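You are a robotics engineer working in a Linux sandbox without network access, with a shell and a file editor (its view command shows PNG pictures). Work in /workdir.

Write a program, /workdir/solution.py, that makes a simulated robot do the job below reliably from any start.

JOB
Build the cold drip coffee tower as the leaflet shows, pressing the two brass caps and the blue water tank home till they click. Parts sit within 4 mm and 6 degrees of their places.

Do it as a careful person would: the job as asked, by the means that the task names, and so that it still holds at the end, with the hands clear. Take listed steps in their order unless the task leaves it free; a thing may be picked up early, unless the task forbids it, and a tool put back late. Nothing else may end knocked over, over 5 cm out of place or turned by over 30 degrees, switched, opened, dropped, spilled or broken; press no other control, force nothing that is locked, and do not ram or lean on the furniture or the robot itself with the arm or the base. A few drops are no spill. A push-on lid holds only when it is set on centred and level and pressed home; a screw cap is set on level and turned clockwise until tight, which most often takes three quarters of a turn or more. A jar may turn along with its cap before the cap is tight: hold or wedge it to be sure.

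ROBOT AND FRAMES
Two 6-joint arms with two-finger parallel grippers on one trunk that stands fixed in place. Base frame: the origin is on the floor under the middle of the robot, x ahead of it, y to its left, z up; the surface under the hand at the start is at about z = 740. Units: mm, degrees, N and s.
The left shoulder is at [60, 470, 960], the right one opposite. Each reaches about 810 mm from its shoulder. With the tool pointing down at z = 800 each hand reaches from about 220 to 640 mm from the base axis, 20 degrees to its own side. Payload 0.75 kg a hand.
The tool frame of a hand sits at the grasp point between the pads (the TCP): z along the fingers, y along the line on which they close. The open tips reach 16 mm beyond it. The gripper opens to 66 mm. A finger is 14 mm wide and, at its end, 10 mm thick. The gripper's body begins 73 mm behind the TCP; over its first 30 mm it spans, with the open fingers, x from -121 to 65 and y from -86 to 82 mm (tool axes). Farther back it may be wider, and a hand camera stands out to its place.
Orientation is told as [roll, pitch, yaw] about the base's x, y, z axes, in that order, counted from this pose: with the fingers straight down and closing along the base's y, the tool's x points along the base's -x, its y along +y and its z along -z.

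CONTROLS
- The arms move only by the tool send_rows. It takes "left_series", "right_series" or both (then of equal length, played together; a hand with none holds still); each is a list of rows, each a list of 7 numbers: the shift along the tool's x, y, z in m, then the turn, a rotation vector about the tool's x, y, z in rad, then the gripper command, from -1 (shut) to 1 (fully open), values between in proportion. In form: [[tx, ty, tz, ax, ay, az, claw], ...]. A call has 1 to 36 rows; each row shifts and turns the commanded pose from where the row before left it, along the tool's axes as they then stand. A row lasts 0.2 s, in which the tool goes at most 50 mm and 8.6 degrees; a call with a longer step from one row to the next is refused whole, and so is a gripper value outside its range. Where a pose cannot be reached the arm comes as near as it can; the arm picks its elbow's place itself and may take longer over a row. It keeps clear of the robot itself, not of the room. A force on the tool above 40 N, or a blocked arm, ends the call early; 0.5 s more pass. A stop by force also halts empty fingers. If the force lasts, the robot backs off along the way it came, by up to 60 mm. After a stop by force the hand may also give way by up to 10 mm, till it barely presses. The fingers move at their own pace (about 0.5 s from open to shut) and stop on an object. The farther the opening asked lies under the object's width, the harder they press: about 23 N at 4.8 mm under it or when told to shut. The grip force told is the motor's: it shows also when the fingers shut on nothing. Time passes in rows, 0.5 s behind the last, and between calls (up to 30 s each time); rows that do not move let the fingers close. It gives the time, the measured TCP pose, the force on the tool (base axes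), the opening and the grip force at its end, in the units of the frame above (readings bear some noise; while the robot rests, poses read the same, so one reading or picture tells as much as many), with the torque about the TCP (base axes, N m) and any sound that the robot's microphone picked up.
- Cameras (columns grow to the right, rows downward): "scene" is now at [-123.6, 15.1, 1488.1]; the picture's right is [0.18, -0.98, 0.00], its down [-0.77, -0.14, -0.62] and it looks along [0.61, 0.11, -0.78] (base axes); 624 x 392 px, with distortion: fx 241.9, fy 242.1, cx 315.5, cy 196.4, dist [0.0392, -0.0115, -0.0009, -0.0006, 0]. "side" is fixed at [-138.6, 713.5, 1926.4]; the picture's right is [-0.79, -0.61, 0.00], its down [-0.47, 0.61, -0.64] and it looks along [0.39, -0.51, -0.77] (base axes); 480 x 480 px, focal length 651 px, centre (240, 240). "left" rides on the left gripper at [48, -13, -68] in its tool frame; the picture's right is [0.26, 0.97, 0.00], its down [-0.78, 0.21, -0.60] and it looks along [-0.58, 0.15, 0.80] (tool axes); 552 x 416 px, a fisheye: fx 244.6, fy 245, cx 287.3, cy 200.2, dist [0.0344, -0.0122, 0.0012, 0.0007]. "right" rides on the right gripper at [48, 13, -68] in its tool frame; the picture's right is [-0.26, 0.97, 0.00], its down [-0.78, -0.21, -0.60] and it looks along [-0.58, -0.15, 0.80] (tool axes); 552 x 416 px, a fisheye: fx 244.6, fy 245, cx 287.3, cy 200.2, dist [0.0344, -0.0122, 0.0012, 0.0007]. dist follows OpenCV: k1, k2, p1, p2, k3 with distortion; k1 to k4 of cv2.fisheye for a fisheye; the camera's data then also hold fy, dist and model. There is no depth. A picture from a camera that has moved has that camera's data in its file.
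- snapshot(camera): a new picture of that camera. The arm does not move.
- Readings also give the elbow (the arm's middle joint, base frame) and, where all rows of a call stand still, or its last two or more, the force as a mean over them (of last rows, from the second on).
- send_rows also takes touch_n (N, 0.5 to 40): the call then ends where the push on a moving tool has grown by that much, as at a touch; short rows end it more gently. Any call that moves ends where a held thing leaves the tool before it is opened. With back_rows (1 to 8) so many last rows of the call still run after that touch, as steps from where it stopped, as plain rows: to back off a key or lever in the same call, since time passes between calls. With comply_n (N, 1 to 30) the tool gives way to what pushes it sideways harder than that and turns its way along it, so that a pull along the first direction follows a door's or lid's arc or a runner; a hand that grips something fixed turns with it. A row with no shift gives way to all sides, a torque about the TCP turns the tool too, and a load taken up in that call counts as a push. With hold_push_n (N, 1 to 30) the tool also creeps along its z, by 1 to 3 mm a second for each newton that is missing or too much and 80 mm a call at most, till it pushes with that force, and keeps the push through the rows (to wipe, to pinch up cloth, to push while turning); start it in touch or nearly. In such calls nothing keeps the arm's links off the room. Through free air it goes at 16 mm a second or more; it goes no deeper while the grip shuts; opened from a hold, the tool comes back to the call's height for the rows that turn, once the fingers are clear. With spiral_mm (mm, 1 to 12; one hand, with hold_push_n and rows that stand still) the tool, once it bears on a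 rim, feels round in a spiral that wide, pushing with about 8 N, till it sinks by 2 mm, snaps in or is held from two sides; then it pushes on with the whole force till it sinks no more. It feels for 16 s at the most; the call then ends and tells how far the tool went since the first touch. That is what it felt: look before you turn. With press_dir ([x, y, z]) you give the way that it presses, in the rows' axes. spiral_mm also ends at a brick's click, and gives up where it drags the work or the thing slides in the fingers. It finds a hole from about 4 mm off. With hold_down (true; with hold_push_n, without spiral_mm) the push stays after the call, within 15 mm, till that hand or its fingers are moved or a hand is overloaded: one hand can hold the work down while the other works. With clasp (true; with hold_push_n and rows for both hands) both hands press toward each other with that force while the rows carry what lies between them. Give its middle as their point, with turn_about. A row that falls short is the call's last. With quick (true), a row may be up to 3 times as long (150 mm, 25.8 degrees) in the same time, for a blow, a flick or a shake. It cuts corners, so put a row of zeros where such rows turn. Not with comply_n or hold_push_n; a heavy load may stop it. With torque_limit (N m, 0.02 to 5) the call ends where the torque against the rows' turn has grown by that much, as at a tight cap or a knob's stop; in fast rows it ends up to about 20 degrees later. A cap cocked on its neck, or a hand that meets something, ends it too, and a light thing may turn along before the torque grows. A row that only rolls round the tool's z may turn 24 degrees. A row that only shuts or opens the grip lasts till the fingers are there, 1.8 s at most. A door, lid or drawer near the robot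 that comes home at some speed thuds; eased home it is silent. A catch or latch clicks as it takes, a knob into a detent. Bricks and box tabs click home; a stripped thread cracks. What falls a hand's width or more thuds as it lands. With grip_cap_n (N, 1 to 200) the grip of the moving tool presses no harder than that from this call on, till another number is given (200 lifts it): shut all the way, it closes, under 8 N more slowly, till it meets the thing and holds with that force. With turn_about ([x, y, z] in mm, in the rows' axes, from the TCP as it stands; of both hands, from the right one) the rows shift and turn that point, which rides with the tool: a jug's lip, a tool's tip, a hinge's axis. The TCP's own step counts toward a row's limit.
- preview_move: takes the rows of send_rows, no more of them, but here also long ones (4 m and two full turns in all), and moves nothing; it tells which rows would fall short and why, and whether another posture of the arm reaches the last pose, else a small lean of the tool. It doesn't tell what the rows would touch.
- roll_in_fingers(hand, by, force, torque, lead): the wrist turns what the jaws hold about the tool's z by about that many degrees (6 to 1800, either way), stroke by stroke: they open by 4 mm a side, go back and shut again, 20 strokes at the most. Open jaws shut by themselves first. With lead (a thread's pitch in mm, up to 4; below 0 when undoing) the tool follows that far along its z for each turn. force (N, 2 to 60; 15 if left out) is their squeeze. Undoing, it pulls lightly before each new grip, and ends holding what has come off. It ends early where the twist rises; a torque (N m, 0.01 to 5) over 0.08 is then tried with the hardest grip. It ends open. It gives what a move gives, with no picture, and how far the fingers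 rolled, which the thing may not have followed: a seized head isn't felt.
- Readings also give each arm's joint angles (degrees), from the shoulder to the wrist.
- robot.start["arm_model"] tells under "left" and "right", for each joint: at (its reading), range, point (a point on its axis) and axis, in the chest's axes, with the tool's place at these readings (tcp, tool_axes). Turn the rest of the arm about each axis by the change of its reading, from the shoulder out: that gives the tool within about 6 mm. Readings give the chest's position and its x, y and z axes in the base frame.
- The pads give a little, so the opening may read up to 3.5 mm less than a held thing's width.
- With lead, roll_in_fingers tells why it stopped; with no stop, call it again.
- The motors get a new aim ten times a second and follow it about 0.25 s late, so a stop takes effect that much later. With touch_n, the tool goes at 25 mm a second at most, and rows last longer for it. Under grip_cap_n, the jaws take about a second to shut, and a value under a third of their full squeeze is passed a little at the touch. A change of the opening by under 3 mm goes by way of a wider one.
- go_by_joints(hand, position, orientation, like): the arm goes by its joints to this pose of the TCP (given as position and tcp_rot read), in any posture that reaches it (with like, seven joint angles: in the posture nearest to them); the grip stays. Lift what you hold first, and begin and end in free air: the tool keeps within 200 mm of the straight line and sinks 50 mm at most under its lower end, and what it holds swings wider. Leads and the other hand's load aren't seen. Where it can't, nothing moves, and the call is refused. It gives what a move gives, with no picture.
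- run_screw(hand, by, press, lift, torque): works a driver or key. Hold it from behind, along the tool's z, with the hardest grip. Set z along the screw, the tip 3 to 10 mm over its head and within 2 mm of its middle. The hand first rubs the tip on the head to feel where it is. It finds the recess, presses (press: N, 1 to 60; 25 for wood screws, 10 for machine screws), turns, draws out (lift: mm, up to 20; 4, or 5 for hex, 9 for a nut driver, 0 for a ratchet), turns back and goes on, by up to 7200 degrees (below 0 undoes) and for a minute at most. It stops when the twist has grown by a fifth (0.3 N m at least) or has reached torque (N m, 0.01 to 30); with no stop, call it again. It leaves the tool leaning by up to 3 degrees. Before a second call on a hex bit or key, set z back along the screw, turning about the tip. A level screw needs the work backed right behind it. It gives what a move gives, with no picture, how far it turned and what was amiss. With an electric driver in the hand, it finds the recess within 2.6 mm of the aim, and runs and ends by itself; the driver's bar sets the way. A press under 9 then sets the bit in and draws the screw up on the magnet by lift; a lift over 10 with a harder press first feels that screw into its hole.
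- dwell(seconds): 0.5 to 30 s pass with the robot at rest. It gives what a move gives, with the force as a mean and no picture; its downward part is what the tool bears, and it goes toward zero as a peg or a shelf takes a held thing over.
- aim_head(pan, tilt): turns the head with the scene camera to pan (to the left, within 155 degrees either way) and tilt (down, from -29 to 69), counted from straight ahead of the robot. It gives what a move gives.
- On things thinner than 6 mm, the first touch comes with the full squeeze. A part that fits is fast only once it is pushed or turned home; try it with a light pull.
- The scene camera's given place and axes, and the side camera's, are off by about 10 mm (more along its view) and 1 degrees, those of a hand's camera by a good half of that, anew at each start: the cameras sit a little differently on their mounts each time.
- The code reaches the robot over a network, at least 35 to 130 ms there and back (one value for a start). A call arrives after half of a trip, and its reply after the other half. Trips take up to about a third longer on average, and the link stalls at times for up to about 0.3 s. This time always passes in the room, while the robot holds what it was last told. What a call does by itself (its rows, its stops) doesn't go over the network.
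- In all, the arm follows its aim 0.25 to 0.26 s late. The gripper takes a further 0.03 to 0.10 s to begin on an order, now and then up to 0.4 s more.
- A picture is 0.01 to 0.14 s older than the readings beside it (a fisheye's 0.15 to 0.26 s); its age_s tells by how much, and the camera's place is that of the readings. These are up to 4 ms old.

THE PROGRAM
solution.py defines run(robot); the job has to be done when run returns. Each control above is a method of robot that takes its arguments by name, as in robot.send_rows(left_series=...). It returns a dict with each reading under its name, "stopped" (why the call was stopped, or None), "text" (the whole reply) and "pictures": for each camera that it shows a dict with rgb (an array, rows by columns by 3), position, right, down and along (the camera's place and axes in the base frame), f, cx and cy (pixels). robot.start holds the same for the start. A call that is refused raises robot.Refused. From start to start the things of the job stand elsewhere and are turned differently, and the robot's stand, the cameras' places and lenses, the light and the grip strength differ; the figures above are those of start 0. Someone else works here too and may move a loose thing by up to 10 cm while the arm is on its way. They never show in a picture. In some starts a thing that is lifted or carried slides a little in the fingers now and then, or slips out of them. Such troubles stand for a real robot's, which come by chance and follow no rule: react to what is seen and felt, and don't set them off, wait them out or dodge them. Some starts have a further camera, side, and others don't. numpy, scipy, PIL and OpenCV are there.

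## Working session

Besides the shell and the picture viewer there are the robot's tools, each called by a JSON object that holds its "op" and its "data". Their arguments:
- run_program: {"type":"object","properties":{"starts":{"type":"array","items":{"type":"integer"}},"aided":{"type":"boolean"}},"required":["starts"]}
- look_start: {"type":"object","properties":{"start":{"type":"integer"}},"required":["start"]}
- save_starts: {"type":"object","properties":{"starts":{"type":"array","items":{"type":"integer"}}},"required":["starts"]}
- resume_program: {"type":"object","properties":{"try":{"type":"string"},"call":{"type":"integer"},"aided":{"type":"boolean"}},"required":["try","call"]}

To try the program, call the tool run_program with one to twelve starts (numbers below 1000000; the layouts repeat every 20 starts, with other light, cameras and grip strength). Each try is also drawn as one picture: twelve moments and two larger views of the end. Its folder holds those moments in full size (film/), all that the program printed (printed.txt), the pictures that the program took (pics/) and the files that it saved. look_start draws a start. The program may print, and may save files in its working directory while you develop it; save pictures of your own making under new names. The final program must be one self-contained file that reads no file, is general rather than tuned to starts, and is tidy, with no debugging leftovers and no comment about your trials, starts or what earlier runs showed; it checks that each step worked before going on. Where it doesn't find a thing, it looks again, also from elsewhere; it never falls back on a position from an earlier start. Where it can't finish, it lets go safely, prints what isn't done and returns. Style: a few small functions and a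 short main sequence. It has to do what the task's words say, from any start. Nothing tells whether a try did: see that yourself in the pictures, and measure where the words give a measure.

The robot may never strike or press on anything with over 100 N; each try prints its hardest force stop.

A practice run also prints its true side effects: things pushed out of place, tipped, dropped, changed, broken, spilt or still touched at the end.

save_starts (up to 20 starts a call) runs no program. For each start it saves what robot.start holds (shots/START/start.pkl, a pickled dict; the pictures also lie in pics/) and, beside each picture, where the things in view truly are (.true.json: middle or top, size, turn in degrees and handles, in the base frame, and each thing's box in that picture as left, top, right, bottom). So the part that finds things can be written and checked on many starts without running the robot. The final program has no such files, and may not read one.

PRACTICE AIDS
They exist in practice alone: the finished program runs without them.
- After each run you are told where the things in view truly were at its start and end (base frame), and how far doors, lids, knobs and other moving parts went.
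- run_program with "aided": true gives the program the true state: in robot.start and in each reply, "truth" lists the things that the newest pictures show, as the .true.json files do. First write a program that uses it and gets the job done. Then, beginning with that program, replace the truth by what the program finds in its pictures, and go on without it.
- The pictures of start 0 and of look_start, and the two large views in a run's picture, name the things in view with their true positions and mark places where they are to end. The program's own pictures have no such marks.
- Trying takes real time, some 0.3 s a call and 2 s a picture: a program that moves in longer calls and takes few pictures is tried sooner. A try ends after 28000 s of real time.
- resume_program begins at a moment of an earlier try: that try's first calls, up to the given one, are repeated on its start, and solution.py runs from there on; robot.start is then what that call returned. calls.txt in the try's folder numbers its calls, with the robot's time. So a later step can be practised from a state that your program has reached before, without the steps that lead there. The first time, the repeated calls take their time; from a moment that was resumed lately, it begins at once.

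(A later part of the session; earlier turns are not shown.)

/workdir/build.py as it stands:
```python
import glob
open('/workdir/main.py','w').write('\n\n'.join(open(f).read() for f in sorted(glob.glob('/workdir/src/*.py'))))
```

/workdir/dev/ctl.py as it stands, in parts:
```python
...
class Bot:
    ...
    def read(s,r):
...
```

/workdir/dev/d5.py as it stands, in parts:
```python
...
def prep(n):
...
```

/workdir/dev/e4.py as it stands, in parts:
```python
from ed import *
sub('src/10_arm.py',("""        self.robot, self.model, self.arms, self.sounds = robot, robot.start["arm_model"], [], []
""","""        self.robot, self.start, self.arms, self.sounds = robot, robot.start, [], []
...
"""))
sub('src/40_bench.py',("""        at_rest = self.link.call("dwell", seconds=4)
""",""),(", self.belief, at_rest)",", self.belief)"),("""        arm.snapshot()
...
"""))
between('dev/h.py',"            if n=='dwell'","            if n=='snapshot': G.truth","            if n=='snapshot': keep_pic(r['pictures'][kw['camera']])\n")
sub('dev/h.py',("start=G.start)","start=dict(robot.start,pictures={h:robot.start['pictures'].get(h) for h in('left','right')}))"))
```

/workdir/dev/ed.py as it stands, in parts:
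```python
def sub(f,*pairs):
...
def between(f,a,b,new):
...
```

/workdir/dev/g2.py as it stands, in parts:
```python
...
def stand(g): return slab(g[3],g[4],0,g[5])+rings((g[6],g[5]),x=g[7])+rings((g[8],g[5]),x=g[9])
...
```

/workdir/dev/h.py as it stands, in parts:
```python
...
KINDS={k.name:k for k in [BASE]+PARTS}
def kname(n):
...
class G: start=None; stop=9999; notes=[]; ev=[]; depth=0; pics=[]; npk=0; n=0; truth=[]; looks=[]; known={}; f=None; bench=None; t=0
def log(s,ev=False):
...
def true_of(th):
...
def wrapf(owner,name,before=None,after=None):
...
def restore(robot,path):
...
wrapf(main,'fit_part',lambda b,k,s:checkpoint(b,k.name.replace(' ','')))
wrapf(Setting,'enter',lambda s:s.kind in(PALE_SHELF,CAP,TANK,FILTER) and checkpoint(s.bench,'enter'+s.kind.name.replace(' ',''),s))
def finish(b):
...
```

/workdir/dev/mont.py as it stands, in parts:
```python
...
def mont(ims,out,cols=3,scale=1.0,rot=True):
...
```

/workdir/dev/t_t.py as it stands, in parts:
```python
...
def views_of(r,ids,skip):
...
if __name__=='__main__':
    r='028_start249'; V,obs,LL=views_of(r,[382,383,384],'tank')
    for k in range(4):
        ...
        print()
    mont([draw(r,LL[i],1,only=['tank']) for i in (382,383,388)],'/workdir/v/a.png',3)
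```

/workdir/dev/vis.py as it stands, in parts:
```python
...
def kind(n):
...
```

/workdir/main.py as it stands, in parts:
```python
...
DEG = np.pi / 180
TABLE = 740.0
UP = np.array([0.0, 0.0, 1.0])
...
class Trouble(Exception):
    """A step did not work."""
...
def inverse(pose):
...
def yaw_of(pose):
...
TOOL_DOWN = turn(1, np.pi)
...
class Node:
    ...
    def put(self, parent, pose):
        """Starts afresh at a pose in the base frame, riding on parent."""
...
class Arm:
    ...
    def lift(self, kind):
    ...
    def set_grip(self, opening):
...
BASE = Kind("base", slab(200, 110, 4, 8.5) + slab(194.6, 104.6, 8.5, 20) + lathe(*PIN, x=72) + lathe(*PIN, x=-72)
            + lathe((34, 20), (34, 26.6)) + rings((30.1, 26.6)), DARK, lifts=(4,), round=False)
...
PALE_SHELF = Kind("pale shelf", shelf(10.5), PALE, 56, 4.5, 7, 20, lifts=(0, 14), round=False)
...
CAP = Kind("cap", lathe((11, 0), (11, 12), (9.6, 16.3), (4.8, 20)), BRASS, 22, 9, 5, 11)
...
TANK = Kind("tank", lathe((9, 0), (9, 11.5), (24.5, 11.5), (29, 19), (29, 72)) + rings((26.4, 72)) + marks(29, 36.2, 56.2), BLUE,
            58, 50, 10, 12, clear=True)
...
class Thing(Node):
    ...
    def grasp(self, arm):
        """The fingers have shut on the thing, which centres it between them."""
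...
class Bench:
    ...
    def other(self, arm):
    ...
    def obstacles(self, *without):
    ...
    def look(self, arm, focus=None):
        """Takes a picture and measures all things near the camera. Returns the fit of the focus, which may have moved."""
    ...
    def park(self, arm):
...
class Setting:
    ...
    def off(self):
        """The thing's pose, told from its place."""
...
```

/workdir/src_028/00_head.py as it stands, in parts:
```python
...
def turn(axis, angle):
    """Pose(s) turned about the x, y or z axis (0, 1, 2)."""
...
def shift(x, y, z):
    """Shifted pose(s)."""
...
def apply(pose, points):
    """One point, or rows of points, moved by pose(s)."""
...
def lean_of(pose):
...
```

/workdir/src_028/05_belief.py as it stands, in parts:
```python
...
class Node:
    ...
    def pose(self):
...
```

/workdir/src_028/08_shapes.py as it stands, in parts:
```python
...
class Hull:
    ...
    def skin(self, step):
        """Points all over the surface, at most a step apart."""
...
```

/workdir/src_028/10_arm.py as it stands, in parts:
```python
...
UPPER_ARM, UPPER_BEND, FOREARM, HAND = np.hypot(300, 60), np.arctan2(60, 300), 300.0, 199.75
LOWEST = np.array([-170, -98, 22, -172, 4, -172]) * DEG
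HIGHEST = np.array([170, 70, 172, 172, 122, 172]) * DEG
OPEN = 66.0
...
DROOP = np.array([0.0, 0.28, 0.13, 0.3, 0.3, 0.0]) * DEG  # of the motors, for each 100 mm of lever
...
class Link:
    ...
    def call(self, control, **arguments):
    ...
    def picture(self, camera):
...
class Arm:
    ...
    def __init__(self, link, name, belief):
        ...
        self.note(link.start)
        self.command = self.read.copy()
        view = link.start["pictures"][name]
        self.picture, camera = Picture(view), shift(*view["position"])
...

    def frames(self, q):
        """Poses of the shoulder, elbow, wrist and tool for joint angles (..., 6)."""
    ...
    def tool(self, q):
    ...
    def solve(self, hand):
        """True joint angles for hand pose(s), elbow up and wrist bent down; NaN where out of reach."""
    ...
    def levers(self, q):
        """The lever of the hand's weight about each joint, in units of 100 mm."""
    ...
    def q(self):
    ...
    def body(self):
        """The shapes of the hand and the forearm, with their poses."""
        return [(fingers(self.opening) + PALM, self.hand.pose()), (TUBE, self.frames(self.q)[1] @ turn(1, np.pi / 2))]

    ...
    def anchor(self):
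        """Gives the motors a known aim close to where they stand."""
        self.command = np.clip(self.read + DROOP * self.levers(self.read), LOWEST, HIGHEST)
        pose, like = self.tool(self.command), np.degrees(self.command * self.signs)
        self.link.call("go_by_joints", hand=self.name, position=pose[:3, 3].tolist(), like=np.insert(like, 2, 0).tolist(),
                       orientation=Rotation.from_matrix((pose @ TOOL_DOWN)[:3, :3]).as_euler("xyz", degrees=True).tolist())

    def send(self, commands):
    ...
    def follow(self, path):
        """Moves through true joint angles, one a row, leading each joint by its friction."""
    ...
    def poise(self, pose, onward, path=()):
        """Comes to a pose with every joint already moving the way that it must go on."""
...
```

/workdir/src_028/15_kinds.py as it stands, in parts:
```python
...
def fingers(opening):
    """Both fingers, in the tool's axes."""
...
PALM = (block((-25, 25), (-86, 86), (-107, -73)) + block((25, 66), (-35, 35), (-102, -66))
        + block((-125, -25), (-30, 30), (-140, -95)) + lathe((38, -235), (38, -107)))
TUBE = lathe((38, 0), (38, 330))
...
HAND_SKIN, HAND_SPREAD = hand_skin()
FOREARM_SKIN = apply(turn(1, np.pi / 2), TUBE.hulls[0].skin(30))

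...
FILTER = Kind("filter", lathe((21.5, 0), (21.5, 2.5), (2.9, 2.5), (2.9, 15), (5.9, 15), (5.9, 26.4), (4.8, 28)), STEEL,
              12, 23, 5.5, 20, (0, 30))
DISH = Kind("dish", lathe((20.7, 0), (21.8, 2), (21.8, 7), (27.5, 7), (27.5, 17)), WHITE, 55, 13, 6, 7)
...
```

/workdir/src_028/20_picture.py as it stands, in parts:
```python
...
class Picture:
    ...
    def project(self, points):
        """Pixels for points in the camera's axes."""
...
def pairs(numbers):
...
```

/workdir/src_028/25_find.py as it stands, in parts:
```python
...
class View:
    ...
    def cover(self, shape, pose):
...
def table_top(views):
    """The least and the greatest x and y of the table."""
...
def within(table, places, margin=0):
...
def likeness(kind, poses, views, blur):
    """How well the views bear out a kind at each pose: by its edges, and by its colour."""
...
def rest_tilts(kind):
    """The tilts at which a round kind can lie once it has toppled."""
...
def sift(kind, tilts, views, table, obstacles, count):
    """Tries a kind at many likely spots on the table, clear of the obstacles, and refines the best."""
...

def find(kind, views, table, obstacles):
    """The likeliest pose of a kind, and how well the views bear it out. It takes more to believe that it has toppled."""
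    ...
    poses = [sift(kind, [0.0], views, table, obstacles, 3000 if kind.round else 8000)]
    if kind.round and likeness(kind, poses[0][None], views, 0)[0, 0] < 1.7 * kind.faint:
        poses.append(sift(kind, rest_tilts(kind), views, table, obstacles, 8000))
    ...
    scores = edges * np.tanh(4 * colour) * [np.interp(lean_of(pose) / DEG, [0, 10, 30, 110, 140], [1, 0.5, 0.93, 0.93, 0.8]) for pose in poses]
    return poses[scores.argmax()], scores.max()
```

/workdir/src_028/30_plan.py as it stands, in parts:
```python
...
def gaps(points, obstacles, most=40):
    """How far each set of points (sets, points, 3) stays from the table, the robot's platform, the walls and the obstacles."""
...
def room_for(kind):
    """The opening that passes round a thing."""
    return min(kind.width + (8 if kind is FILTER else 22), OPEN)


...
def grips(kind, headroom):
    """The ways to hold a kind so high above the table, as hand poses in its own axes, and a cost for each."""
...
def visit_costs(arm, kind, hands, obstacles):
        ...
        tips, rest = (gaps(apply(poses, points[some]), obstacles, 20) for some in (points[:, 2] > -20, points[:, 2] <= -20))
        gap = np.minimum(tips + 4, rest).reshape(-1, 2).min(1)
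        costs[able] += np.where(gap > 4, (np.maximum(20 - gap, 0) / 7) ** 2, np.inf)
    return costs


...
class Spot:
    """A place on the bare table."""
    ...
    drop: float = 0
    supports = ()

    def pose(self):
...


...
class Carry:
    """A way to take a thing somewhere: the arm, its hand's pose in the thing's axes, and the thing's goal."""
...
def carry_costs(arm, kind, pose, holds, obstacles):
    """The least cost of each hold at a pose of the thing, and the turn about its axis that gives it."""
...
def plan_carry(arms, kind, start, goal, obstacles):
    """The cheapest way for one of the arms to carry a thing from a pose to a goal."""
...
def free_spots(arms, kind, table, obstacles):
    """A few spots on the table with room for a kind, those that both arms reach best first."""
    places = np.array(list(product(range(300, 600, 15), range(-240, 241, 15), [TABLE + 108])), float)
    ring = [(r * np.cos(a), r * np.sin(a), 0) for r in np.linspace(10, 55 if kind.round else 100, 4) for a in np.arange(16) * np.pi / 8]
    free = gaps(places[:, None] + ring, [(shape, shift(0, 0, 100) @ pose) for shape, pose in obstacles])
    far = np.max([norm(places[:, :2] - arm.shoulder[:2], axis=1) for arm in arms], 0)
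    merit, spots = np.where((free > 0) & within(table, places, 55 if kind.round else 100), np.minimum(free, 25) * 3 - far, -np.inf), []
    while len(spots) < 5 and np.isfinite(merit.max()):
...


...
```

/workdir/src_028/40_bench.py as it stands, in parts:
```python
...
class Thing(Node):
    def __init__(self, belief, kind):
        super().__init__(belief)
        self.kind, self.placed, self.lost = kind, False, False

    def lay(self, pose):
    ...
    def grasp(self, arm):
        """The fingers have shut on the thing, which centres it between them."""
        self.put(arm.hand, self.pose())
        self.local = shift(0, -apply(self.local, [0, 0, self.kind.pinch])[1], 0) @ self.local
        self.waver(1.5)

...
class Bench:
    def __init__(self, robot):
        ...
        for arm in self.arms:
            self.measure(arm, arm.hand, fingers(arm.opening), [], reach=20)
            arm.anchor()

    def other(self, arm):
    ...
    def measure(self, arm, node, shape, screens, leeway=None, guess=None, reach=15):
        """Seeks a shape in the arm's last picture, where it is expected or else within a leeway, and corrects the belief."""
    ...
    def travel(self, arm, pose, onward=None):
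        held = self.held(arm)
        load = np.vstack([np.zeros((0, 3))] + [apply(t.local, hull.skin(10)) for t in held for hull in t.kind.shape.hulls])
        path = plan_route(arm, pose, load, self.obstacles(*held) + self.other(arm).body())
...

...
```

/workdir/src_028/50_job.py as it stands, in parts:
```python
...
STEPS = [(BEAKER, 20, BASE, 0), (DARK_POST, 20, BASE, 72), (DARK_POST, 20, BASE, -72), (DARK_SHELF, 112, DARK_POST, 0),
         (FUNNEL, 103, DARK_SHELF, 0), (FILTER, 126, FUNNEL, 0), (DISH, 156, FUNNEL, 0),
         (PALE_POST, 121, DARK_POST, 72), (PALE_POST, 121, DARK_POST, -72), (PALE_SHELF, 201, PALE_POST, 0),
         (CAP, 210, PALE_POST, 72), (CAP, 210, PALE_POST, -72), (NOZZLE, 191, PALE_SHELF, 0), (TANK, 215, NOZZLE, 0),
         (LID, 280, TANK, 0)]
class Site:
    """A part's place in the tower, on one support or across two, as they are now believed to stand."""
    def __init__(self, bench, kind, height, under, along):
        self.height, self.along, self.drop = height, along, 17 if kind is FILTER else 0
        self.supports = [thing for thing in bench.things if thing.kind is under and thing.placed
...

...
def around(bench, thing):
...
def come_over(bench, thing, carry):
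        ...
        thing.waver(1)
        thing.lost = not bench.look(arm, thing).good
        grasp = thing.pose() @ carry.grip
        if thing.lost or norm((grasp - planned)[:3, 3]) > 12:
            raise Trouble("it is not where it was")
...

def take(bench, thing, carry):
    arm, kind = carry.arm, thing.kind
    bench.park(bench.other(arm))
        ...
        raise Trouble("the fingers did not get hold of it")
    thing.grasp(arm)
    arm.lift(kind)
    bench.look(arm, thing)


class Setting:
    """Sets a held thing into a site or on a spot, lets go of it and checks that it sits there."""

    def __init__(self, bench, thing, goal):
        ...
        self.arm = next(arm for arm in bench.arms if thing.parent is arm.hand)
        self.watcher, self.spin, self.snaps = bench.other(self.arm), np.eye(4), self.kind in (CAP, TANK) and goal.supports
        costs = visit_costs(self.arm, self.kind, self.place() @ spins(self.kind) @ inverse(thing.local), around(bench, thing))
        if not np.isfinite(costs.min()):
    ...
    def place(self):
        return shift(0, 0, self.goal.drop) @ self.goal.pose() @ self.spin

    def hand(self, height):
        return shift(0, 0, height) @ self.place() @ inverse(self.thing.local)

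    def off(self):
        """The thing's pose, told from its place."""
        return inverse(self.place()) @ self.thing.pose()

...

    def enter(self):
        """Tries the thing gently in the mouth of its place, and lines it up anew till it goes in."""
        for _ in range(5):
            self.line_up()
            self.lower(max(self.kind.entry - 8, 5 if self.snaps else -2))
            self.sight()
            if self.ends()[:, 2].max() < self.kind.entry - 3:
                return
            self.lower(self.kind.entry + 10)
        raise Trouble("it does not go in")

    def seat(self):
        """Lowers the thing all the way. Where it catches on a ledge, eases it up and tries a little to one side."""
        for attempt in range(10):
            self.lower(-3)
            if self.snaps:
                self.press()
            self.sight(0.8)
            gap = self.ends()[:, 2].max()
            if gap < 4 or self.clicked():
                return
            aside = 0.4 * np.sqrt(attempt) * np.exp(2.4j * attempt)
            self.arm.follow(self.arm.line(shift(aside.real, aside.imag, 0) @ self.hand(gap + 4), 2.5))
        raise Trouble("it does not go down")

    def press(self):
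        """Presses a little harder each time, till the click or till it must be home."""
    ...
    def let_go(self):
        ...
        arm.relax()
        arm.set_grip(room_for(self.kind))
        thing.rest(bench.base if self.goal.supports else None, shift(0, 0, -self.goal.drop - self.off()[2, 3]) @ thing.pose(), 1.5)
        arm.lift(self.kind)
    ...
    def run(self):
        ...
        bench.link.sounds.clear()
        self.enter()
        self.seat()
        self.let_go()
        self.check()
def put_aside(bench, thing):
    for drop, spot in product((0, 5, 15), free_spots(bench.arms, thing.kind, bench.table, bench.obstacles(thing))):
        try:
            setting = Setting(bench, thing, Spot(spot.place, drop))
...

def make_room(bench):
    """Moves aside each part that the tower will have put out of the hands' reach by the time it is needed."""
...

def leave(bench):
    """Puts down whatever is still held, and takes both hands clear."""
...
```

```bash
cd /workdir/dev; export OPENBLAS_NUM_THREADS=1; cat > e1.py <<'E'
from ed import *
sub('src/25_find.py',('''def find(kind, views, table, obstacles):''','''def filling(kind, pose, views):
    """How many more pixels within the kind's outline have its colour than not."""
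    total = 0
    for view in views:
        free = view.free.copy()
        view.cover(kind.shape, pose)
        total, view.free = total + ((free - view.free) * (view.hue - 0.25)).sum(), free
    return total


def right_end_up(kind, pose, views):
    """A thing on its side looks much the same end for end: picks the way round that its colour fills better."""
    _, _, low, _, high = max(kind.shape.walls, key=lambda wall: wall[1] + wall[3])
    return max(pose, pose @ shift(0, 0, low + high) @ turn(1, np.pi), key=lambda pose: filling(kind, pose, views))


def find(kind, views, table, obstacles):'''),
('''    return poses[scores.argmax()], scores.max()''','''    pose = poses[scores.argmax()]
    return right_end_up(kind, pose, views) if abs(pose[2, 2]) < 0.25 else pose, scores.max()'''))
E
python3 e1.py; cd ..; python3 build.py; cd dev; cat > t_t3.py <<'E'
from t_t import *
import d5
def rep(V,T,obs,true):
    for k in range(2):
        p,e=find(TANK,V,T,obs); print(apply(p,TANK.middle),true,round(lean_of(p)/DEG),round(e,2),round(filling(TANK,p,V)),round(filling(TANK,p@shift(0,0,91)@turn(1,np.pi),V)))
r='028_start249'; V,obs,LL=views_of(r,[382,383,384],'tank')
rep(V,(np.array([220,-620]),np.array([800,510])),obs,[t for t in LL[384]['truth'] if t['name'].endswith('tank')][0]['centre'])
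for n in (100,104,106,118):
    d,V,B=d5.prep(n); rep(V,table_top(V),[(BASE.shape,B)],[t for t in d['truth'] if t['name'].endswith('tank')][0]['centre'])
E
python3 t_t3.py 2>&1 | tail -12
```

```text
cpu 0.404650952 mem 86
[ 439.01 -255.58  771.47] [433.0, -261.0, 769.0] 94 0.41 2945 2877
[ 438.94 -255.53  771.2 ] [433.0, -261.0, 769.0] 94 0.4 2930 2872
[ 281.9  -360.08  769.31] [272.0, -365.0, 768.0] 89 0.33 1046 792
[ 282.03 -360.49  770.28] [272.0, -365.0, 768.0] 92 0.33 1040 811
[ 284.17 -465.63  770.6 ] [284.0, -468.0, 768.0] 93 0.32 727 569
[ 283.89 -465.15  770.65] [284.0, -468.0, 768.0] 93 0.32 728 561
[ 280.45 -366.11  769.64] [285.0, -369.0, 768.0] 88 0.39 690 519
[ 280.83 -366.15  769.68] [285.0, -369.0, 768.0] 88 0.39 690 521
[ 311.64 -363.01  776.  ] [326.0, -364.0, 773.0] 0 0.41 1990 1974
[ 311.42 -362.44  776.  ] [326.0, -364.0, 773.0] 0 0.42 1964 1968
```

```bash
cd /workdir/dev; export OPENBLAS_NUM_THREADS=1; cat > t_t4.py <<'E'
from t_t import *
import d5
r='028_start249'; V,obs,LL=views_of(r,[382,383,384],'tank')
p,e=find(TANK,V,(np.array([220,-620]),np.array([800,510])),obs); ims=[]
for v in V:
    c=pairs(v.picture.project(apply(v.back@p,[TANK.middle])))[0].astype(int); cut=lambda a:cv2.resize(np.ascontiguousarray(a[c[1]-60:c[1]+60,c[0]-60:c[0]+60]),None,fx=2,fy=2)
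    ims+=[cut(v.picture.rgb),cut(np.dstack([np.uint8(v.hue*255)]*2+[np.uint8(v.hue*255*v.free)]))]
    print(round(filling(TANK,p,[v])),round(filling(TANK,p@shift(0,0,91)@turn(1,np.pi),[v])))
mont(ims,'/workdir/v/a.png',6)
d,V,B=d5.prep(118); T=table_top(V); obs=[(BASE.shape,B)]
for k in PARTS:
    if k is TANK: break
    pose,e=find(k,V,T,obs); obs.append((k.shape,pose))
    for v in V: v.cover(k.shape,pose)
for v in V: v.hue=hue(TANK,v)
for tl in ([0.],rest_tilts(TANK),[0.],rest_tilts(TANK)):
    p=sift(TANK,tl,V,T,obs,8000); print(apply(p,TANK.middle),round(lean_of(p)/DEG),(likeness(TANK,p[None],V,0).ravel()*100).round(),round(filling(TANK,p,V)))
E
python3 t_t4.py 2>&1 | tail -8
```

```text
cpu 0.540137067 mem 86
895 791
1212 1237
838 849
[ 312.5  -362.78  776.  ] 0 [41. 56.] 2127
[ 326.7  -361.85  774.38] 38 [55. 54.] 2733
[ 312.7  -362.33  776.  ] 0 [41. 56.] 2129
[ 327.04 -362.37  774.57] 41 [56. 54.] 2733
```

View /workdir/v/a.png

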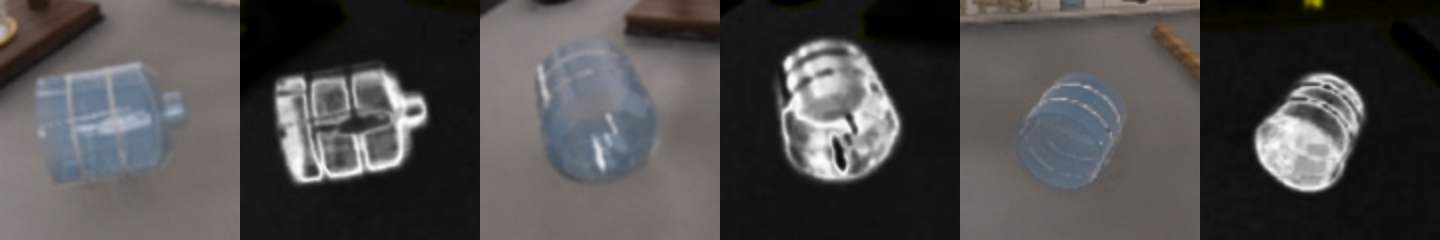

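```bash
cd /workdir/dev; export OPENBLAS_NUM_THREADS=1; cat > e2.py <<'E'
from ed import *
sub('src/25_find.py',('[0, 0] < 1.7 * kind.faint:','[0, 0] < 0.55:'))
sub('src/15_kinds.py',('TUBE.hulls[0].skin(30)','TUBE.hulls[0].skin(20)'),('12, 23, 5.5, 20, (0, 30))','12, 23, 5.5, 16, (0, 30))'))
sub('src/10_arm.py',
('''        """The shapes of the hand and the forearm, with their poses."""
        return [(fingers(self.opening) + PALM, self.hand.pose()), (TUBE, self.frames(self.q)[1] @ turn(1, np.pi / 2))]''',
'''        """The shapes of the hand, the forearm and the upper arm, with their poses."""
        shoulder, elbow, _, _ = self.frames(self.q)
        return [(fingers(self.opening) + PALM, self.hand.pose()), (TUBE, elbow @ turn(1, np.pi / 2)), (TUBE, shoulder @ turn(1, UPPER_BEND))]'''),
('''        self.command = self.read.copy()
''','''        self.command, self.anchored = self.read.copy(), False
'''),
('''        """Gives the motors a known aim close to where they stand."""
        self.command = np.clip(self.read + DROOP * self.levers(self.read), LOWEST, HIGHEST)
        pose, like = self.tool(self.command), np.degrees(self.command * self.signs)
        self.link.call("go_by_joints", hand=self.name, position=pose[:3, 3].tolist(), like=np.insert(like, 2, 0).tolist(),
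                       orientation=Rotation.from_matrix((pose @ TOOL_DOWN)[:3, :3]).as_euler("xyz", degrees=True).tolist())
''','''        """Gives the motors a known aim close to where they stand. That may be refused near the other arm."""
        self.command, self.anchored = np.clip(self.read + DROOP * self.levers(self.read), LOWEST, HIGHEST), False
        pose, like = self.tool(self.command), np.degrees(self.command * self.signs)
        with suppress(Trouble):
            self.link.call("go_by_joints", hand=self.name, position=pose[:3, 3].tolist(), like=np.insert(like, 2, 0).tolist(),
                           orientation=Rotation.from_matrix((pose @ TOOL_DOWN)[:3, :3]).as_euler("xyz", degrees=True).tolist())
            self.anchored = True
'''))
sub('src/40_bench.py',('''            self.measure(arm, arm.hand, fingers(arm.opening), [], reach=20)
            arm.anchor()
''','''            self.measure(arm, arm.hand, fingers(arm.opening), [], reach=20)
'''),('''        held = self.held(arm)
        load =''','''        if not arm.anchored:
            arm.anchor()
        held = self.held(arm)
        load ='''),
('''        self.kind, self.placed, self.lost = kind, False, False
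''','''        self.kind, self.placed, self.lost, self.origin = kind, False, False, None
'''),
('''        self.put(arm.hand, self.pose())
''','''        self.origin = self.pose()
        self.put(arm.hand, self.origin)
'''))
sub('src/30_plan.py',('''    return min(kind.width + (8 if kind is FILTER else 22), OPEN)''','''    return min(kind.width + 22, OPEN)'''),
('''        gap = np.minimum(tips + 4, rest).reshape(-1, 2).min(1)
''','''        forearm = gaps(apply(np.float32(arm.frames(q[able].reshape(-1, 6))[1]), np.float32(FOREARM_SKIN)), obstacles, 26)
        gap = np.min([tips + 4, rest, forearm - 6], 0).reshape(-1, 2).min(1)
'''),
('''    places = np.array(list(product(range(300, 600, 15), range(-240, 241, 15), [TABLE + 108])), float)
    ring = [(r * np.cos(a), r * np.sin(a), 0) for r in np.linspace(10, 55 if kind.round else 100, 4) for a in np.arange(16) * np.pi / 8]
''','''    places, radius = np.array(list(product(range(300, 600, 15), range(-330, 331, 15), [TABLE + 100])), float), 55 if kind.round else 100
    ring = [(r * np.cos(a), r * np.sin(a), z) for r, a, z in product(np.linspace(10, radius, 4), np.arange(16) * np.pi / 8, (6, 28))]
'''),('within(table, places, 55 if kind.round else 100)','within(table, places, radius)'))
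E
python3 e2.py; cd ..; python3 build.py; cd dev; python3 d5.py 100 104 106 118 110 114 109 117 | grep -v false | cut -c1-330
```

```text
100 [ 264. -624.] [804. 520.] llet:0.65 delf:0.68 pelf:0.73 rils:0.44(BAD [ 0.06  1.36  1.   12.58]) sand:0.75 dost:0.65 dost:0.65 post:0.60 post:0.58 rack:0.65 dish:0.84 llid:0.67 nzle:0.58(err [ 1. -0. -0.] tilt 50/50) ccap:0.72 ccap:0.67 fnel:0.54 tank:0.31(err [3. 0. 2.] tilt 88/90) fter:0.46 bker:0.47
104 [ 256. -620.] [804. 516.] llet:0.57 delf:0.69 pelf:0.73 rils:0.46(BAD [-0.    1.15  1.   -1.76]) sand:0.81 dost:0.61 dost:0.62 post:0.57 post:0.52 rack:0.56 dish:0.77 llid:0.54 nzle:0.70 ccap:0.68 ccap:0.56 fnel:0.53 tank:0.21(err [-7.  6.  8.] tilt 0/90 BAD) fter:0.49 bker:0.36
106 [ 260. -612.] [804. 512.] llet:0.60 delf:0.73 pelf:0.76 rils:0.38(BAD [0.22 1.58 0.98 7.91]) sand:0.73 dost:0.55 dost:0.55 post:0.69 post:0.68 rack:0.69 dish:0.62 llid:0.51 nzle:0.77 ccap:0.71 ccap:0.67 fnel:0.68 tank:0.37(err [0. 0. 1.] tilt 89/90) fter:0.46 bker:0.40
118 [ 260. -624.] [804. 516.] llet:0.67 delf:0.74 pelf:0.77 rils:0.44(BAD [0.06 0.47 1.   0.28]) sand:0.81 dost:0.67 dost:0.66 post:0.63 post:0.62 rack:0.65 dish:0.69 llid:0.71 nzle:0.68 ccap:0.47 ccap:0.34 fnel:0.62 tank:0.51(err [-3.  3.  2.] tilt 40/39) fter:0.41 bker:0.35
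110 [ 260. -612.] [804. 516.] llet:0.61 delf:0.72 pelf:0.71 rils:0.41(BAD [0.02 0.22 1.   1.77]) sand:0.71 dost:0.68 dost:0.63 post:0.61 post:0.61 rack:0.64 dish:0.76 llid:0.57 nzle:0.71 ccap:0.64 ccap:0.63 fnel:0.66 tank:0.58 fter:0.58 bker:0.38
114 [ 268. -612.] [804. 520.] llet:0.59 delf:0.70 pelf:0.76 rils:0.36(BAD [-0.1  -0.77  1.    0.62]) sand:0.72 dost:0.69 dost:0.63 post:0.67 post:0.64 rack:0.71 dish:0.71 llid:0.63 nzle:0.75 ccap:0.65 ccap:0.61 fnel:0.57 tank:0.57 fter:0.54 bker:0.42
109 [ 220. -648.] [804. 424.] llet:0.63 delf:0.70 pelf:0.80 rils:0.36(BAD [-0.03  0.41 -1.    0.24]) sand:0.75 dost:0.73 dost:0.67 post:0.69 post:0.60 rack:0.76 dish:0.75 llid:0.72 nzle:0.75 ccap:0.67 ccap:0.64 fnel:0.68 tank:0.54 fter:0.57 bker:0.44
117 [ 260. -624.] [804. 520.] llet:0.64 delf:0.69 pelf:0.73 rils:0.47(BAD [-0.   -0.44 -1.   13.6 ]) sand:0.80 dost:0.48 dost:0.46 post:0.41 post:0.32 rack:0.35 dish:0.63 llid:0.55(err [-5. -9. -0.] tilt 0/0 BAD) nzle:0.54 ccap:0.59 ccap:0.56 fnel:0.34(err [-9. -4. -0.] tilt 0/0 BAD) tank:0.60 fter:0.26 bker:0.44
cpu 144.254911382 mem 356
```

```bash
cd /workdir/dev; export OPENBLAS_NUM_THREADS=1; cat > e3.py <<'E'
from ed import *
f='src/50_job.py'
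sub(f,('17 if kind is FILTER else 0','21 if kind is FILTER else 0'),
('''def take(bench, thing, carry):
    arm, kind''','''def grip(bench, thing, carry):
    arm, kind'''),
('''    thing.grasp(arm)
    arm.lift(kind)
    bench.look(arm, thing)
''','''    thing.grasp(arm)


def take(bench, thing, carry):
    grip(bench, thing, carry)
    carry.arm.lift(thing.kind)
    bench.look(carry.arm, thing)
'''),
('''        self.watcher, self.spin, self.snaps = bench.other(self.arm), np.eye(4), self.kind in (CAP, TANK) and goal.supports
''','''        self.watcher, self.snaps = bench.other(self.arm), self.kind in (CAP, TANK) and goal.supports
        self.spin = self.aside = self.slant = np.eye(4)
'''),
('self.goal.pose() @ self.spin\n\n    def hand','self.goal.pose() @ self.spin @ self.aside\n\n    def hand'),
('self.place() @ inverse(self.thing.local)','self.place() @ self.slant @ inverse(self.thing.local)'),
('return inverse(self.place()) @ self.thing.pose()','return inverse(self.place()) @ self.thing.pose() @ inverse(self.slant)'),
('''        self.enter()
        self.seat()
''','''        self.insert()
'''),
('''        arm.set_grip(room_for(self.kind))
        thing.rest''','''        arm.set_grip(self.kind.width + 5 if self.kind is FILTER else room_for(self.kind))
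        thing.rest'''),
('''                bench.look(arm, thing)
                put_aside''','''                bench.look(arm, thing)
                bench.park(bench.other(arm))
                put_aside'''),
('''    for drop, spot in product((0, 5, 15), free_spots(bench.arms, thing.kind, bench.table, bench.obstacles(thing))):
''','''    spots = free_spots(bench.arms, thing.kind, bench.table, bench.obstacles(thing))
    for drop, spot in product((0, 5, 15), spots + [Spot(thing.origin)] * int(lean_of(thing.origin) < 5 * DEG)):
'''))
between(f,'    def enter(self):','    def press(self):','''    def enter(self):
        """Tries the thing gently in the mouth of its place."""
        self.lower(max(self.kind.entry - 8, 5 if self.snaps else -2))
        self.sight()
        return self.ends()[:, 2].max() < self.kind.entry - 3

    def seat(self):
        self.lower(-3)
        if self.snaps:
            self.press()
        self.sight(0.8)
        return self.ends()[:, 2].max() < (4 if self.goal.supports else 8) or self.clicked()

    def insert(self):
        """Lines the thing up and lowers it. Where it catches on a rim, lifts it out and tries a little to one side."""
        for attempt in range(12):
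            aside = 0.3 * np.sqrt(max(attempt - 1, 0)) * np.exp(2.4j * attempt)
            self.aside = shift(aside.real, aside.imag, 0)
            self.line_up()
            if self.enter() and self.seat():
                return
            self.lower(self.kind.entry + 10)
        raise Trouble("it does not go in")

''')
between(f,'def make_room(bench):','def leave(bench):','''def press_again(bench):
    """After a pop: grips each part that clicks where it sits, and presses it home."""
    for thing in bench.things:
        if thing.placed and thing.kind in (CAP, TANK):
            site = Spot(thing.pose(), supports=[bench.base])
            carry = plan_carry(bench.arms, thing.kind, thing.pose(), site, around(bench, thing))
            if not carry.arm:
                raise Trouble(f"the {thing.kind.name} may have come loose, and is out of reach")
            grip(bench, thing, carry)
            setting = Setting(bench, thing, site)
            setting.press()
            setting.let_go()


def make_room(bench):
    """Moves aside each part that the tower will have put out of the hands' reach by the time it is needed."""
    def cost(thing, obstacles):
        holds, costs = grips(thing.kind, apply(thing.pose(), [0, 0, thing.kind.pinch])[2] - TABLE)
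        return min((costs + carry_costs(arm, thing.kind, thing.pose(), holds, obstacles)[0]).min() for arm in bench.arms)

    for thing in bench.things:
        before = [k for k, step in enumerate(STEPS) if step[0] is thing.kind and k > 3]
        if not before:
            continue
        now = bench.obstacles(thing)
        later = now + [(kind.shape, bench.base.pose() @ shift(along, 0, height)) for kind, height, _, along in STEPS[:before[-1]]]
        if cost(thing, later) > max(cost(thing, now) + 4, 12):
            bring(bench, [thing], lambda thing: min(
                (plan_carry(bench.arms, thing.kind, thing.pose(), spot, bench.obstacles(thing))
                 for spot in free_spots(bench.arms, thing.kind, bench.table, later)), key=lambda carry: carry.cost, default=Carry(np.inf)))


''')
sub('src/30_plan.py',('    supports = ()\n','    supports: tuple = ()\n'))
sub('dev/h.py',("wrapf(Setting,'enter',","wrapf(Setting,'insert',"))
E
python3 e3.py; cd ..; python3 build.py; cd dev; cat > p2.py <<'E'
"planner stats on the 20 layouts (true poses)"
import sys,pickle,time; sys.path[:0]=['/workdir/dev','/workdir']
import main
from main import *
from tr import truth
from h import kname,KINDS
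class Fake:
    def __init__(s,st): s.start=st
def bench_of(s):
    b=Bench(Fake(pickle.load(open(f'/workdir/shots/{s}/start.pkl','rb')))); b.table=(np.array([260,-620]),np.array([804,516]))
    for t in truth(s):
        k=KINDS.get(kname(t['name']))
        if not k: continue
        P=shift(*t['centre'])@turn(2,t['yaw']*DEG)@turn(1,t['tilt']*DEG)@shift(0,0,-k.height/2); th=Thing(b.belief,k); th.put(None,P); b.things.append(th)
        if k is BASE: b.base=th; th.placed=True; th.put(None,shift(*P[:2,3],TABLE)@turn(2,yaw_of(P)))
    return b
def bring(b,things,plan):
    th,c=min(((t,plan(t)) for t in things),key=lambda p:p[1].cost); relay=isinstance(c.goal,Spot); k=th.kind.name
    if not c.arm: out.append(f'{k}:FAIL{th.pose()[:2,3].round()}'); th.placed=True; return th
    if relay or c.cost>11: out.append(f"{k[0]}{k[-3:]}:{'R'*relay}{c.cost:.0f}")
    th.put(None,c.goal.pose()); th.placed=not relay; return th
main.bring=bring; import h; h.checkpoint=lambda *a:0; h.log=lambda *a:0
for s in map(int,sys.argv[1:]):
    b=bench_of(s); out=[]; t0=time.time(); make_room(b); out.append('|')
    for st in STEPS:
        if any(t.kind is st[0] and not t.placed for t in b.things):
            S=Site(b,*st); S.pose=lambda:b.base.pose()@shift(st[3],0,st[1]); main.fit_part(b,st[0],S)
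        else: out.append(st[0].name+':unseen')
    print(s,' '.join(out),round(time.time()-t0),flush=True)
E
(python3 p2.py 0 1 2 3 4 5 6 7 8 9 > ../v/p2a.txt 2>&1 &  python3 p2.py 10 11 12 13 14 15 16 17 18 19 > ../v/p2b.txt 2>&1; wait); tail -n 12 ../v/p2a.txt ../v/p2b.txt | cut -c1-200
```

```text
==> ../v/p2a.txt <==
0 | beaker:unseen dark post:unseen dark post:unseen dark shelf:unseen funnel:unseen filter:unseen dish:unseen pale post:unseen pale post:unseen pale shelf:unseen cap:unseen cap:unseen nozzle:unseen ta
1 | beaker:unseen dark post:unseen dark post:unseen dark shelf:unseen funnel:unseen filter:unseen dish:unseen pale post:unseen pale post:unseen pale shelf:unseen cap:unseen cap:unseen nozzle:unseen ta
2 | beaker:unseen dark post:unseen dark post:unseen dark shelf:unseen funnel:unseen filter:unseen dish:unseen pale post:unseen pale post:unseen pale shelf:unseen cap:unseen cap:unseen nozzle:unseen ta
3 | beaker:unseen dark post:unseen dark post:unseen dark shelf:unseen funnel:unseen filter:unseen dish:unseen pale post:unseen pale post:unseen pale shelf:unseen cap:unseen cap:unseen nozzle:unseen ta
4 | beaker:unseen dark post:unseen dark post:unseen dark shelf:unseen funnel:unseen filter:unseen dish:unseen pale post:unseen pale post:unseen pale shelf:unseen cap:unseen cap:unseen nozzle:unseen ta
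5 | beaker:unseen dark post:unseen dark post:unseen dark shelf:unseen funnel:unseen filter:unseen dish:unseen pale post:unseen pale post:unseen pale shelf:unseen cap:unseen cap:unseen nozzle:unseen ta
6 | beaker:unseen dark post:unseen dark post:unseen dark shelf:unseen funnel:unseen filter:unseen dish:unseen pale post:unseen pale post:unseen pale shelf:unseen cap:unseen cap:unseen nozzle:unseen ta
7 | beaker:unseen dark post:unseen dark post:unseen dark shelf:unseen funnel:unseen filter:unseen dish:unseen pale post:unseen pale post:unseen pale shelf:unseen cap:unseen cap:unseen nozzle:unseen ta
8 | beaker:unseen dark post:unseen dark post:unseen dark shelf:unseen funnel:unseen filter:unseen dish:unseen pale post:unseen pale post:unseen pale shelf:unseen cap:unseen cap:unseen nozzle:unseen ta
9 | beaker:unseen dark post:unseen dark post:unseen dark shelf:unseen funnel:unseen filter:unseen dish:unseen pale post:unseen pale post:unseen pale shelf:unseen cap:unseen cap:unseen nozzle:unseen ta

==> ../v/p2b.txt <==
10 | beaker:unseen dark post:unseen dark post:unseen dark shelf:unseen funnel:unseen filter:unseen dish:unseen pale post:unseen pale post:unseen pale shelf:unseen cap:unseen cap:unseen nozzle:unseen t
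11 | beaker:unseen dark post:unseen dark post:unseen dark shelf:unseen funnel:unseen filter:unseen dish:unseen pale post:unseen pale post:unseen pale shelf:unseen cap:unseen cap:unseen nozzle:unseen t
12 | beaker:unseen dark post:unseen dark post:unseen dark shelf:unseen funnel:unseen filter:unseen dish:unseen pale post:unseen pale post:unseen pale shelf:unseen cap:unseen cap:unseen nozzle:unseen t
13 | beaker:unseen dark post:unseen dark post:unseen dark shelf:unseen funnel:unseen filter:unseen dish:unseen pale post:unseen pale post:unseen pale shelf:unseen cap:unseen cap:unseen nozzle:unseen t
14 | beaker:unseen dark post:unseen dark post:unseen dark shelf:unseen funnel:unseen filter:unseen dish:unseen pale post:unseen pale post:unseen pale shelf:unseen cap:unseen cap:unseen nozzle:unseen t
15 | beaker:unseen dark post:unseen dark post:unseen dark shelf:unseen funnel:unseen filter:unseen dish:unseen pale post:unseen pale post:unseen pale shelf:unseen cap:unseen cap:unseen nozzle:unseen t
16 | beaker:unseen dark post:unseen dark post:unseen dark shelf:unseen funnel:unseen filter:unseen dish:unseen pale post:unseen pale post:unseen pale shelf:unseen cap:unseen cap:unseen nozzle:unseen t
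17 | beaker:unseen dark post:unseen dark post:unseen dark shelf:unseen funnel:unseen filter:unseen dish:unseen pale post:unseen pale post:unseen pale shelf:unseen cap:unseen cap:unseen nozzle:unseen t
18 | beaker:unseen dark post:unseen dark post:unseen dark shelf:unseen funnel:unseen filter:unseen dish:unseen pale post:unseen pale post:unseen pale shelf:unseen cap:unseen cap:unseen nozzle:unseen t
19 | beaker:unseen dark post:unseen dark post:unseen dark shelf:unseen funnel:unseen filter:unseen dish:unseen pale post:unseen pale post:unseen pale shelf:unseen cap:unseen cap:unseen nozzle:unseen t
```

```bash
cd /workdir/dev; export OPENBLAS_NUM_THREADS=1; cat ../tr.py; python3 - <<'E'
import sys; sys.path[:0]=['/workdir']
from tr import truth
print(len(truth(0)))
E
```

```text
import json,glob,pickle
def truth(s):
    out={}
    for f in glob.glob(f'shots/{s}/pics/*.true.json'):
        for t in json.load(open(f))['things']:
            out[(t['name'],tuple(t['centre']))]=t
    return [out[k] for k in sorted(out)]
if __name__=='__main__':
  for s in range(20):
    d=pickle.load(open(f'shots/{s}/start.pkl','rb'))
    print('==',s,d['left_position'],d['right_position'],d['head pan, tilt'],d['chest position'],list(d['pictures']),d['pictures']['scene']['position'])
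    for t in truth(s): print('  ',t['name'][:20].ljust(20),[int(v) for v in t['centre']],[int(v) for v in t['size']],int(t['yaw']),t['tilt'])
0
```

```bash
cd /workdir; export OPENBLAS_NUM_THREADS=1; sed -i "s#f'shots/{s}/pics#f'/workdir/shots/{s}/pics#" tr.py; cd dev; (python3 p2.py 0 1 2 3 4 5 6 7 8 9 > ../v/p2a.txt 2>&1 &  python3 p2.py 10 11 12 13 14 15 16 17 18 19 > ../v/p2b.txt 2>&1; wait); tail -qn 12 ../v/p2a.txt ../v/p2b.txt | cut -c1-160
```

```text
0 | tank:11 3
1 | 4
2 | 4
3 | ccap:12 4
4 dish:R8 | dost:R10 post:R10 9
5 | dost:R10 fter:R10 post:R10 llid:R11 9
6 | 6
7 | fter:R10 ccap:11 6
8 | ccap:R29 5
9 | fter:R10 6
10 | 4
11 dish:R9 | 4
12 | 5
13 | 5
14 | 5
15 | dost:R10 post:R10 14
16 | 4
17 | dost:R10 fter:R10 post:R17 ccap:R30 llid:R12 8
18 | ccap:16 6
19 | fter:R10 4
```

```bash
cd /workdir; cat > dev/x_shelf.py <<'E'
from h import *
import h
def errs(S):
    P=np.array([apply(inverse(S.goal.pose()@S.spin),apply(p.pose(),[0,0,89])) for p in S.goal.supports]); return (P[np.argsort(-P[:,0])]-[[72,0,0],[-72,0,0]])[:,:2]
def rel(S):
    P=np.array([apply(inverse(S.thing.pose()),apply(p.pose(),[0,0,89])) for p in S.goal.supports]); P=P[np.argsort(-P[:,0])]-[[72,0,0],[-72,0,0]]; return f'{P[0]} {P[1]}'
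def tru(S):
    t=true_of(S.thing); return f"T {t['foot_top_z'][0]-941:.0f} {t['foot_top_z'][1]-950:.0f}"
def through(S,stops):
    arm=S.arm; path=[]; start=arm.hand.pose(); h0=S.off()[2,3]; R=S.place()[:3,:3]; last=np.zeros(3)
    for xy,hh in stops:
        to=R@np.r_[xy,0]+UP*(hh-h0); n=int(norm(to-last)/2.5)+1
        path+=[arm.solve(shift(*(last+(to-last)*(k+1)/n))@start) for k in range(n)]; last=to
    arm.follow(path)
def line_up(S,hover,onward):
    for _ in range(4):
        for _ in range(3):
            S.arm.poise(S.hand(hover),shift(*(S.place()[:3,:3]@np.r_[onward,0]))@S.hand(0))
            if S.misfit()<0.7: break
        S.sight()
        if S.misfit()<0.9: return
def trial(S,v):
    e=errs(S); d=e[0,0]-e[1,0]; S.aside=S.slant=np.eye(4); mid=''
    if v<2:
        S.line_up(); r0=rel(S)
        if v==0: S.lower(12); S.sight(); mid=rel(S)
        S.lower(4)
    else:
        S.slant=turn(1,2.5*DEG); S.aside=shift(*(0.8*e[0]),0); go=0.8*(e[1]-e[0]); line_up(S,28,go); r0=rel(S)
        if v==2: through(S,[((0,0),11.5),(go,7),(go,2)])
        else:
            S.lower(9.5); S.sight(); mid=rel(S)+' '+tru(S)
            P=[apply(inverse(S.thing.pose()),apply(p.pose(),[0,0,89])) for p in S.goal.supports]; b=min(P,key=lambda p:p[0])-[-72,0,0]
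            through(S,[(b[:2],7),(b[:2],2)])
    S.sight(0.8); log(f'X v{v} d {d:.1f} | {r0} | {mid} | {rel(S)} | {tru(S)} F{S.arm.force.round()}')
    S.lower(32)
_ins=Setting.insert
def insert(S):
    if S.kind is PALE_SHELF and S.goal.supports and not getattr(G,'did',0):
        G.did=1
        for k in range(G.trials): trial(S,(k+k//4)%4)
        S.aside=S.slant=np.eye(4)
    _ins(S)
Setting.insert=insert; G.trials=24
E
cat > solution.py <<'E'
import sys; sys.path[:0]=['/workdir/dev','/workdir']
from h import run,G
import x_shelf
G.stop=110
E
```

```text
(no output)
```

{"op": "run_program", "data": {"starts": [256], "aided": true}}

```text
start 256: the program ran to its end; ended at 210 s after 110 calls; force stops 0; side effects: tower long0 is still touched; picture: runs/029_start256/film.png
truly, at the start (base frame, mm): coffee tower base middle [366.0, -5.0, 759.0], turned 106.0 degrees; dark tower post middle [556.0, 327.0, 811.0], turned -90.0 degrees; pale tower post middle [556.0, 211.0, 802.0], turned -90.0 degrees; dark tower post middle [556.0, 269.0, 811.0], turned -90.0 degrees; pale tower post middle [556.0, 153.0, 802.0], turned -90.0 degrees; dark tower shelf middle [493.0, -334.0, 758.0], turned -69.0 degrees; pale tower shelf middle [578.0, -302.0, 758.0], turned -69.0 degrees; small glass beaker middle [401.0, 187.0, 775.0], turned 157.0 degrees; amber coffee funnel middle [512.0, -12.0, 770.0], turned -66.0 degrees; steel filter disc middle [679.0, 182.0, 754.0], turned 96.0 degrees; white drip dish middle [600.0, 53.0, 748.0], turned -3.0 degrees; brass drip nozzle middle [366.0, -208.0, 757.0], turned -122.0 degrees; wooden tank lid middle [440.0, 303.0, 753.0], turned -55.0 degrees; brass post cap middle [459.0, -204.0, 750.0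], turned -75.0 degrees; brass post cap middle [586.0, -79.0, 750.0], turned 131.0 degrees; blue water tank middle [290.0, -383.0, 776.0], turned -142.0 degrees
truly, at the end (base frame, mm): coffee tower base middle [366.0, -5.0, 759.0], turned 106.0 degrees; dark tower post middle [346.0, 63.0, 820.0], turned -96.0 degrees; pale tower post middle [555.0, 210.0, 802.0], turned -89.0 degrees; dark tower post middle [554.0, 268.0, 811.0], turned -89.0 degrees; pale tower post middle [556.0, 152.0, 802.0], turned -89.0 degrees; dark tower shelf middle [493.0, -334.0, 758.0], turned -69.0 degrees; pale tower shelf middle [578.0, -302.0, 758.0], turned -69.0 degrees; small glass beaker middle [366.0, -5.0, 795.0], turned 132.0 degrees; amber coffee funnel middle [512.0, -12.0, 770.0], turned -66.0 degrees; steel filter disc middle [679.0, 182.0, 754.0], turned 96.0 degrees; white drip dish middle [600.0, 53.0, 748.0], turned -3.0 degrees; brass drip nozzle middle [366.0, -208.0, 757.0], turned -122.0 degrees; wooden tank lid middle [440.0, 303.0, 753.0], turned -55.0 degrees; brass post cap middle [459.0, -204.0, 750.0], turned -75.0 degrees; brass post cap middle [586.0, -79.0, 750.0], turned 131.0 degrees; blue water tank middle [290.0, -383.0, 776.0], turned -142.0 degrees
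```

```bash
cd /workdir; ls runs/028_start243 | grep ck | tr '\n' ' '; sed -n 422,425p runs/028_start243/calls.txt | cut -c1-120; cat > solution.py <<'E'
import sys; sys.path[:0]=['/workdir/dev','/workdir']
import h,x_shelf
from h import G
def job(robot):
    b,S=h.restore(robot,'/workdir/runs/028_start243/ck423_enterpaleshelf.pkl')
    for k in range(8): x_shelf.trial(S,k%4)
def run(robot): h.run(robot,job)
E
```

```text
ck109_darkpost.pkl ck176_darkshelf.pkl ck212_funnel.pkl ck266_filter.pkl ck282_enterfilter.pkl ck303_dish.pkl ck338_palepost.pkl ck372_palepost.pkl ck40_beaker.pkl ck410_paleshelf.pkl ck423_enterpaleshelf.pkl ck78_darkpost.pkl 422 771.1 s snapshot
423 771.3 s snapshot
424 773.5 s send_rows
425 775.5 s send_rows
```

{"op": "resume_program", "data": {"try": "028_start243", "call": 423, "aided": true}}

```text
start 243: the program ran to its end; ended at 896 s after 104 calls; force stops 0; side effects: tower high is still touched; picture: runs/030_start243/film.png
truly, at the start (base frame, mm): coffee tower base middle [431.0, -85.0, 759.0], turned 108.0 degrees; dark tower post middle [579.0, 371.0, 811.0], turned -119.0 degrees; pale tower post middle [523.0, 269.0, 802.0], turned -119.0 degrees; dark tower post middle [551.0, 320.0, 811.0], turned -119.0 degrees; pale tower post middle [496.0, 218.0, 802.0], turned -119.0 degrees; dark tower shelf middle [469.0, -317.0, 758.0], turned -96.0 degrees; pale tower shelf middle [558.0, -326.0, 758.0], turned -96.0 degrees; small glass beaker middle [482.0, 103.0, 775.0], turned 5.0 degrees; amber coffee funnel middle [340.0, 415.0, 770.0], turned -98.0 degrees; steel filter disc middle [312.0, 279.0, 754.0], turned -18.0 degrees; white drip dish middle [386.0, 276.0, 748.0], turned 95.0 degrees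; brass drip nozzle middle [291.0, 4.0, 757.0], turned 1.0 degrees; wooden tank lid middle [333.0, 170.0, 753.0], turned 106.0 degrees; brass post cap middle [588.0, -44.0, 750.0], turned 158.0 degrees; brass post cap middle [595.0, -92.0, 750.0], turned 96.0 degrees; blue water tank middle [365.0, -487.0, 776.0], turned -175.0 degrees
truly, at the end (base frame, mm): coffee tower base middle [431.0, -85.0, 759.0], turned 108.0 degrees; dark tower post middle [454.0, -154.0, 819.0], turned -84.0 degrees; pale tower post middle [409.0, -17.0, 911.0], turned -155.0 degrees; dark tower post middle [409.0, -17.0, 819.0], turned -98.0 degrees; pale tower post middle [454.0, -154.0, 911.0], turned 132.0 degrees; dark tower shelf middle [432.0, -85.0, 856.0], turned -72.0 degrees; pale tower shelf middle [438.0, -88.0, 978.0], turned -72.0 degrees; small glass beaker middle [432.0, -86.0, 795.0], turned 2.0 degrees; amber coffee funnel middle [433.0, -86.0, 873.0], turned -42.0 degrees; steel filter disc middle [432.0, -85.0, 880.0], turned 65.0 degrees; white drip dish middle [433.0, -85.0, 904.0], turned 163.0 degrees; brass drip nozzle middle [291.0, 4.0, 757.0], turned 1.0 degrees; wooden tank lid middle [333.0, 170.0, 753.0], turned 106.0 degrees; brass post cap middle [588.0, -44.0, 750.0], turned 158.0 degrees; brass post cap middle [595.0, -92.0, 750.0], turned 96.0 degrees; blue water tank middle [365.0, -487.0, 776.0], turned -175.0 degrees
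```

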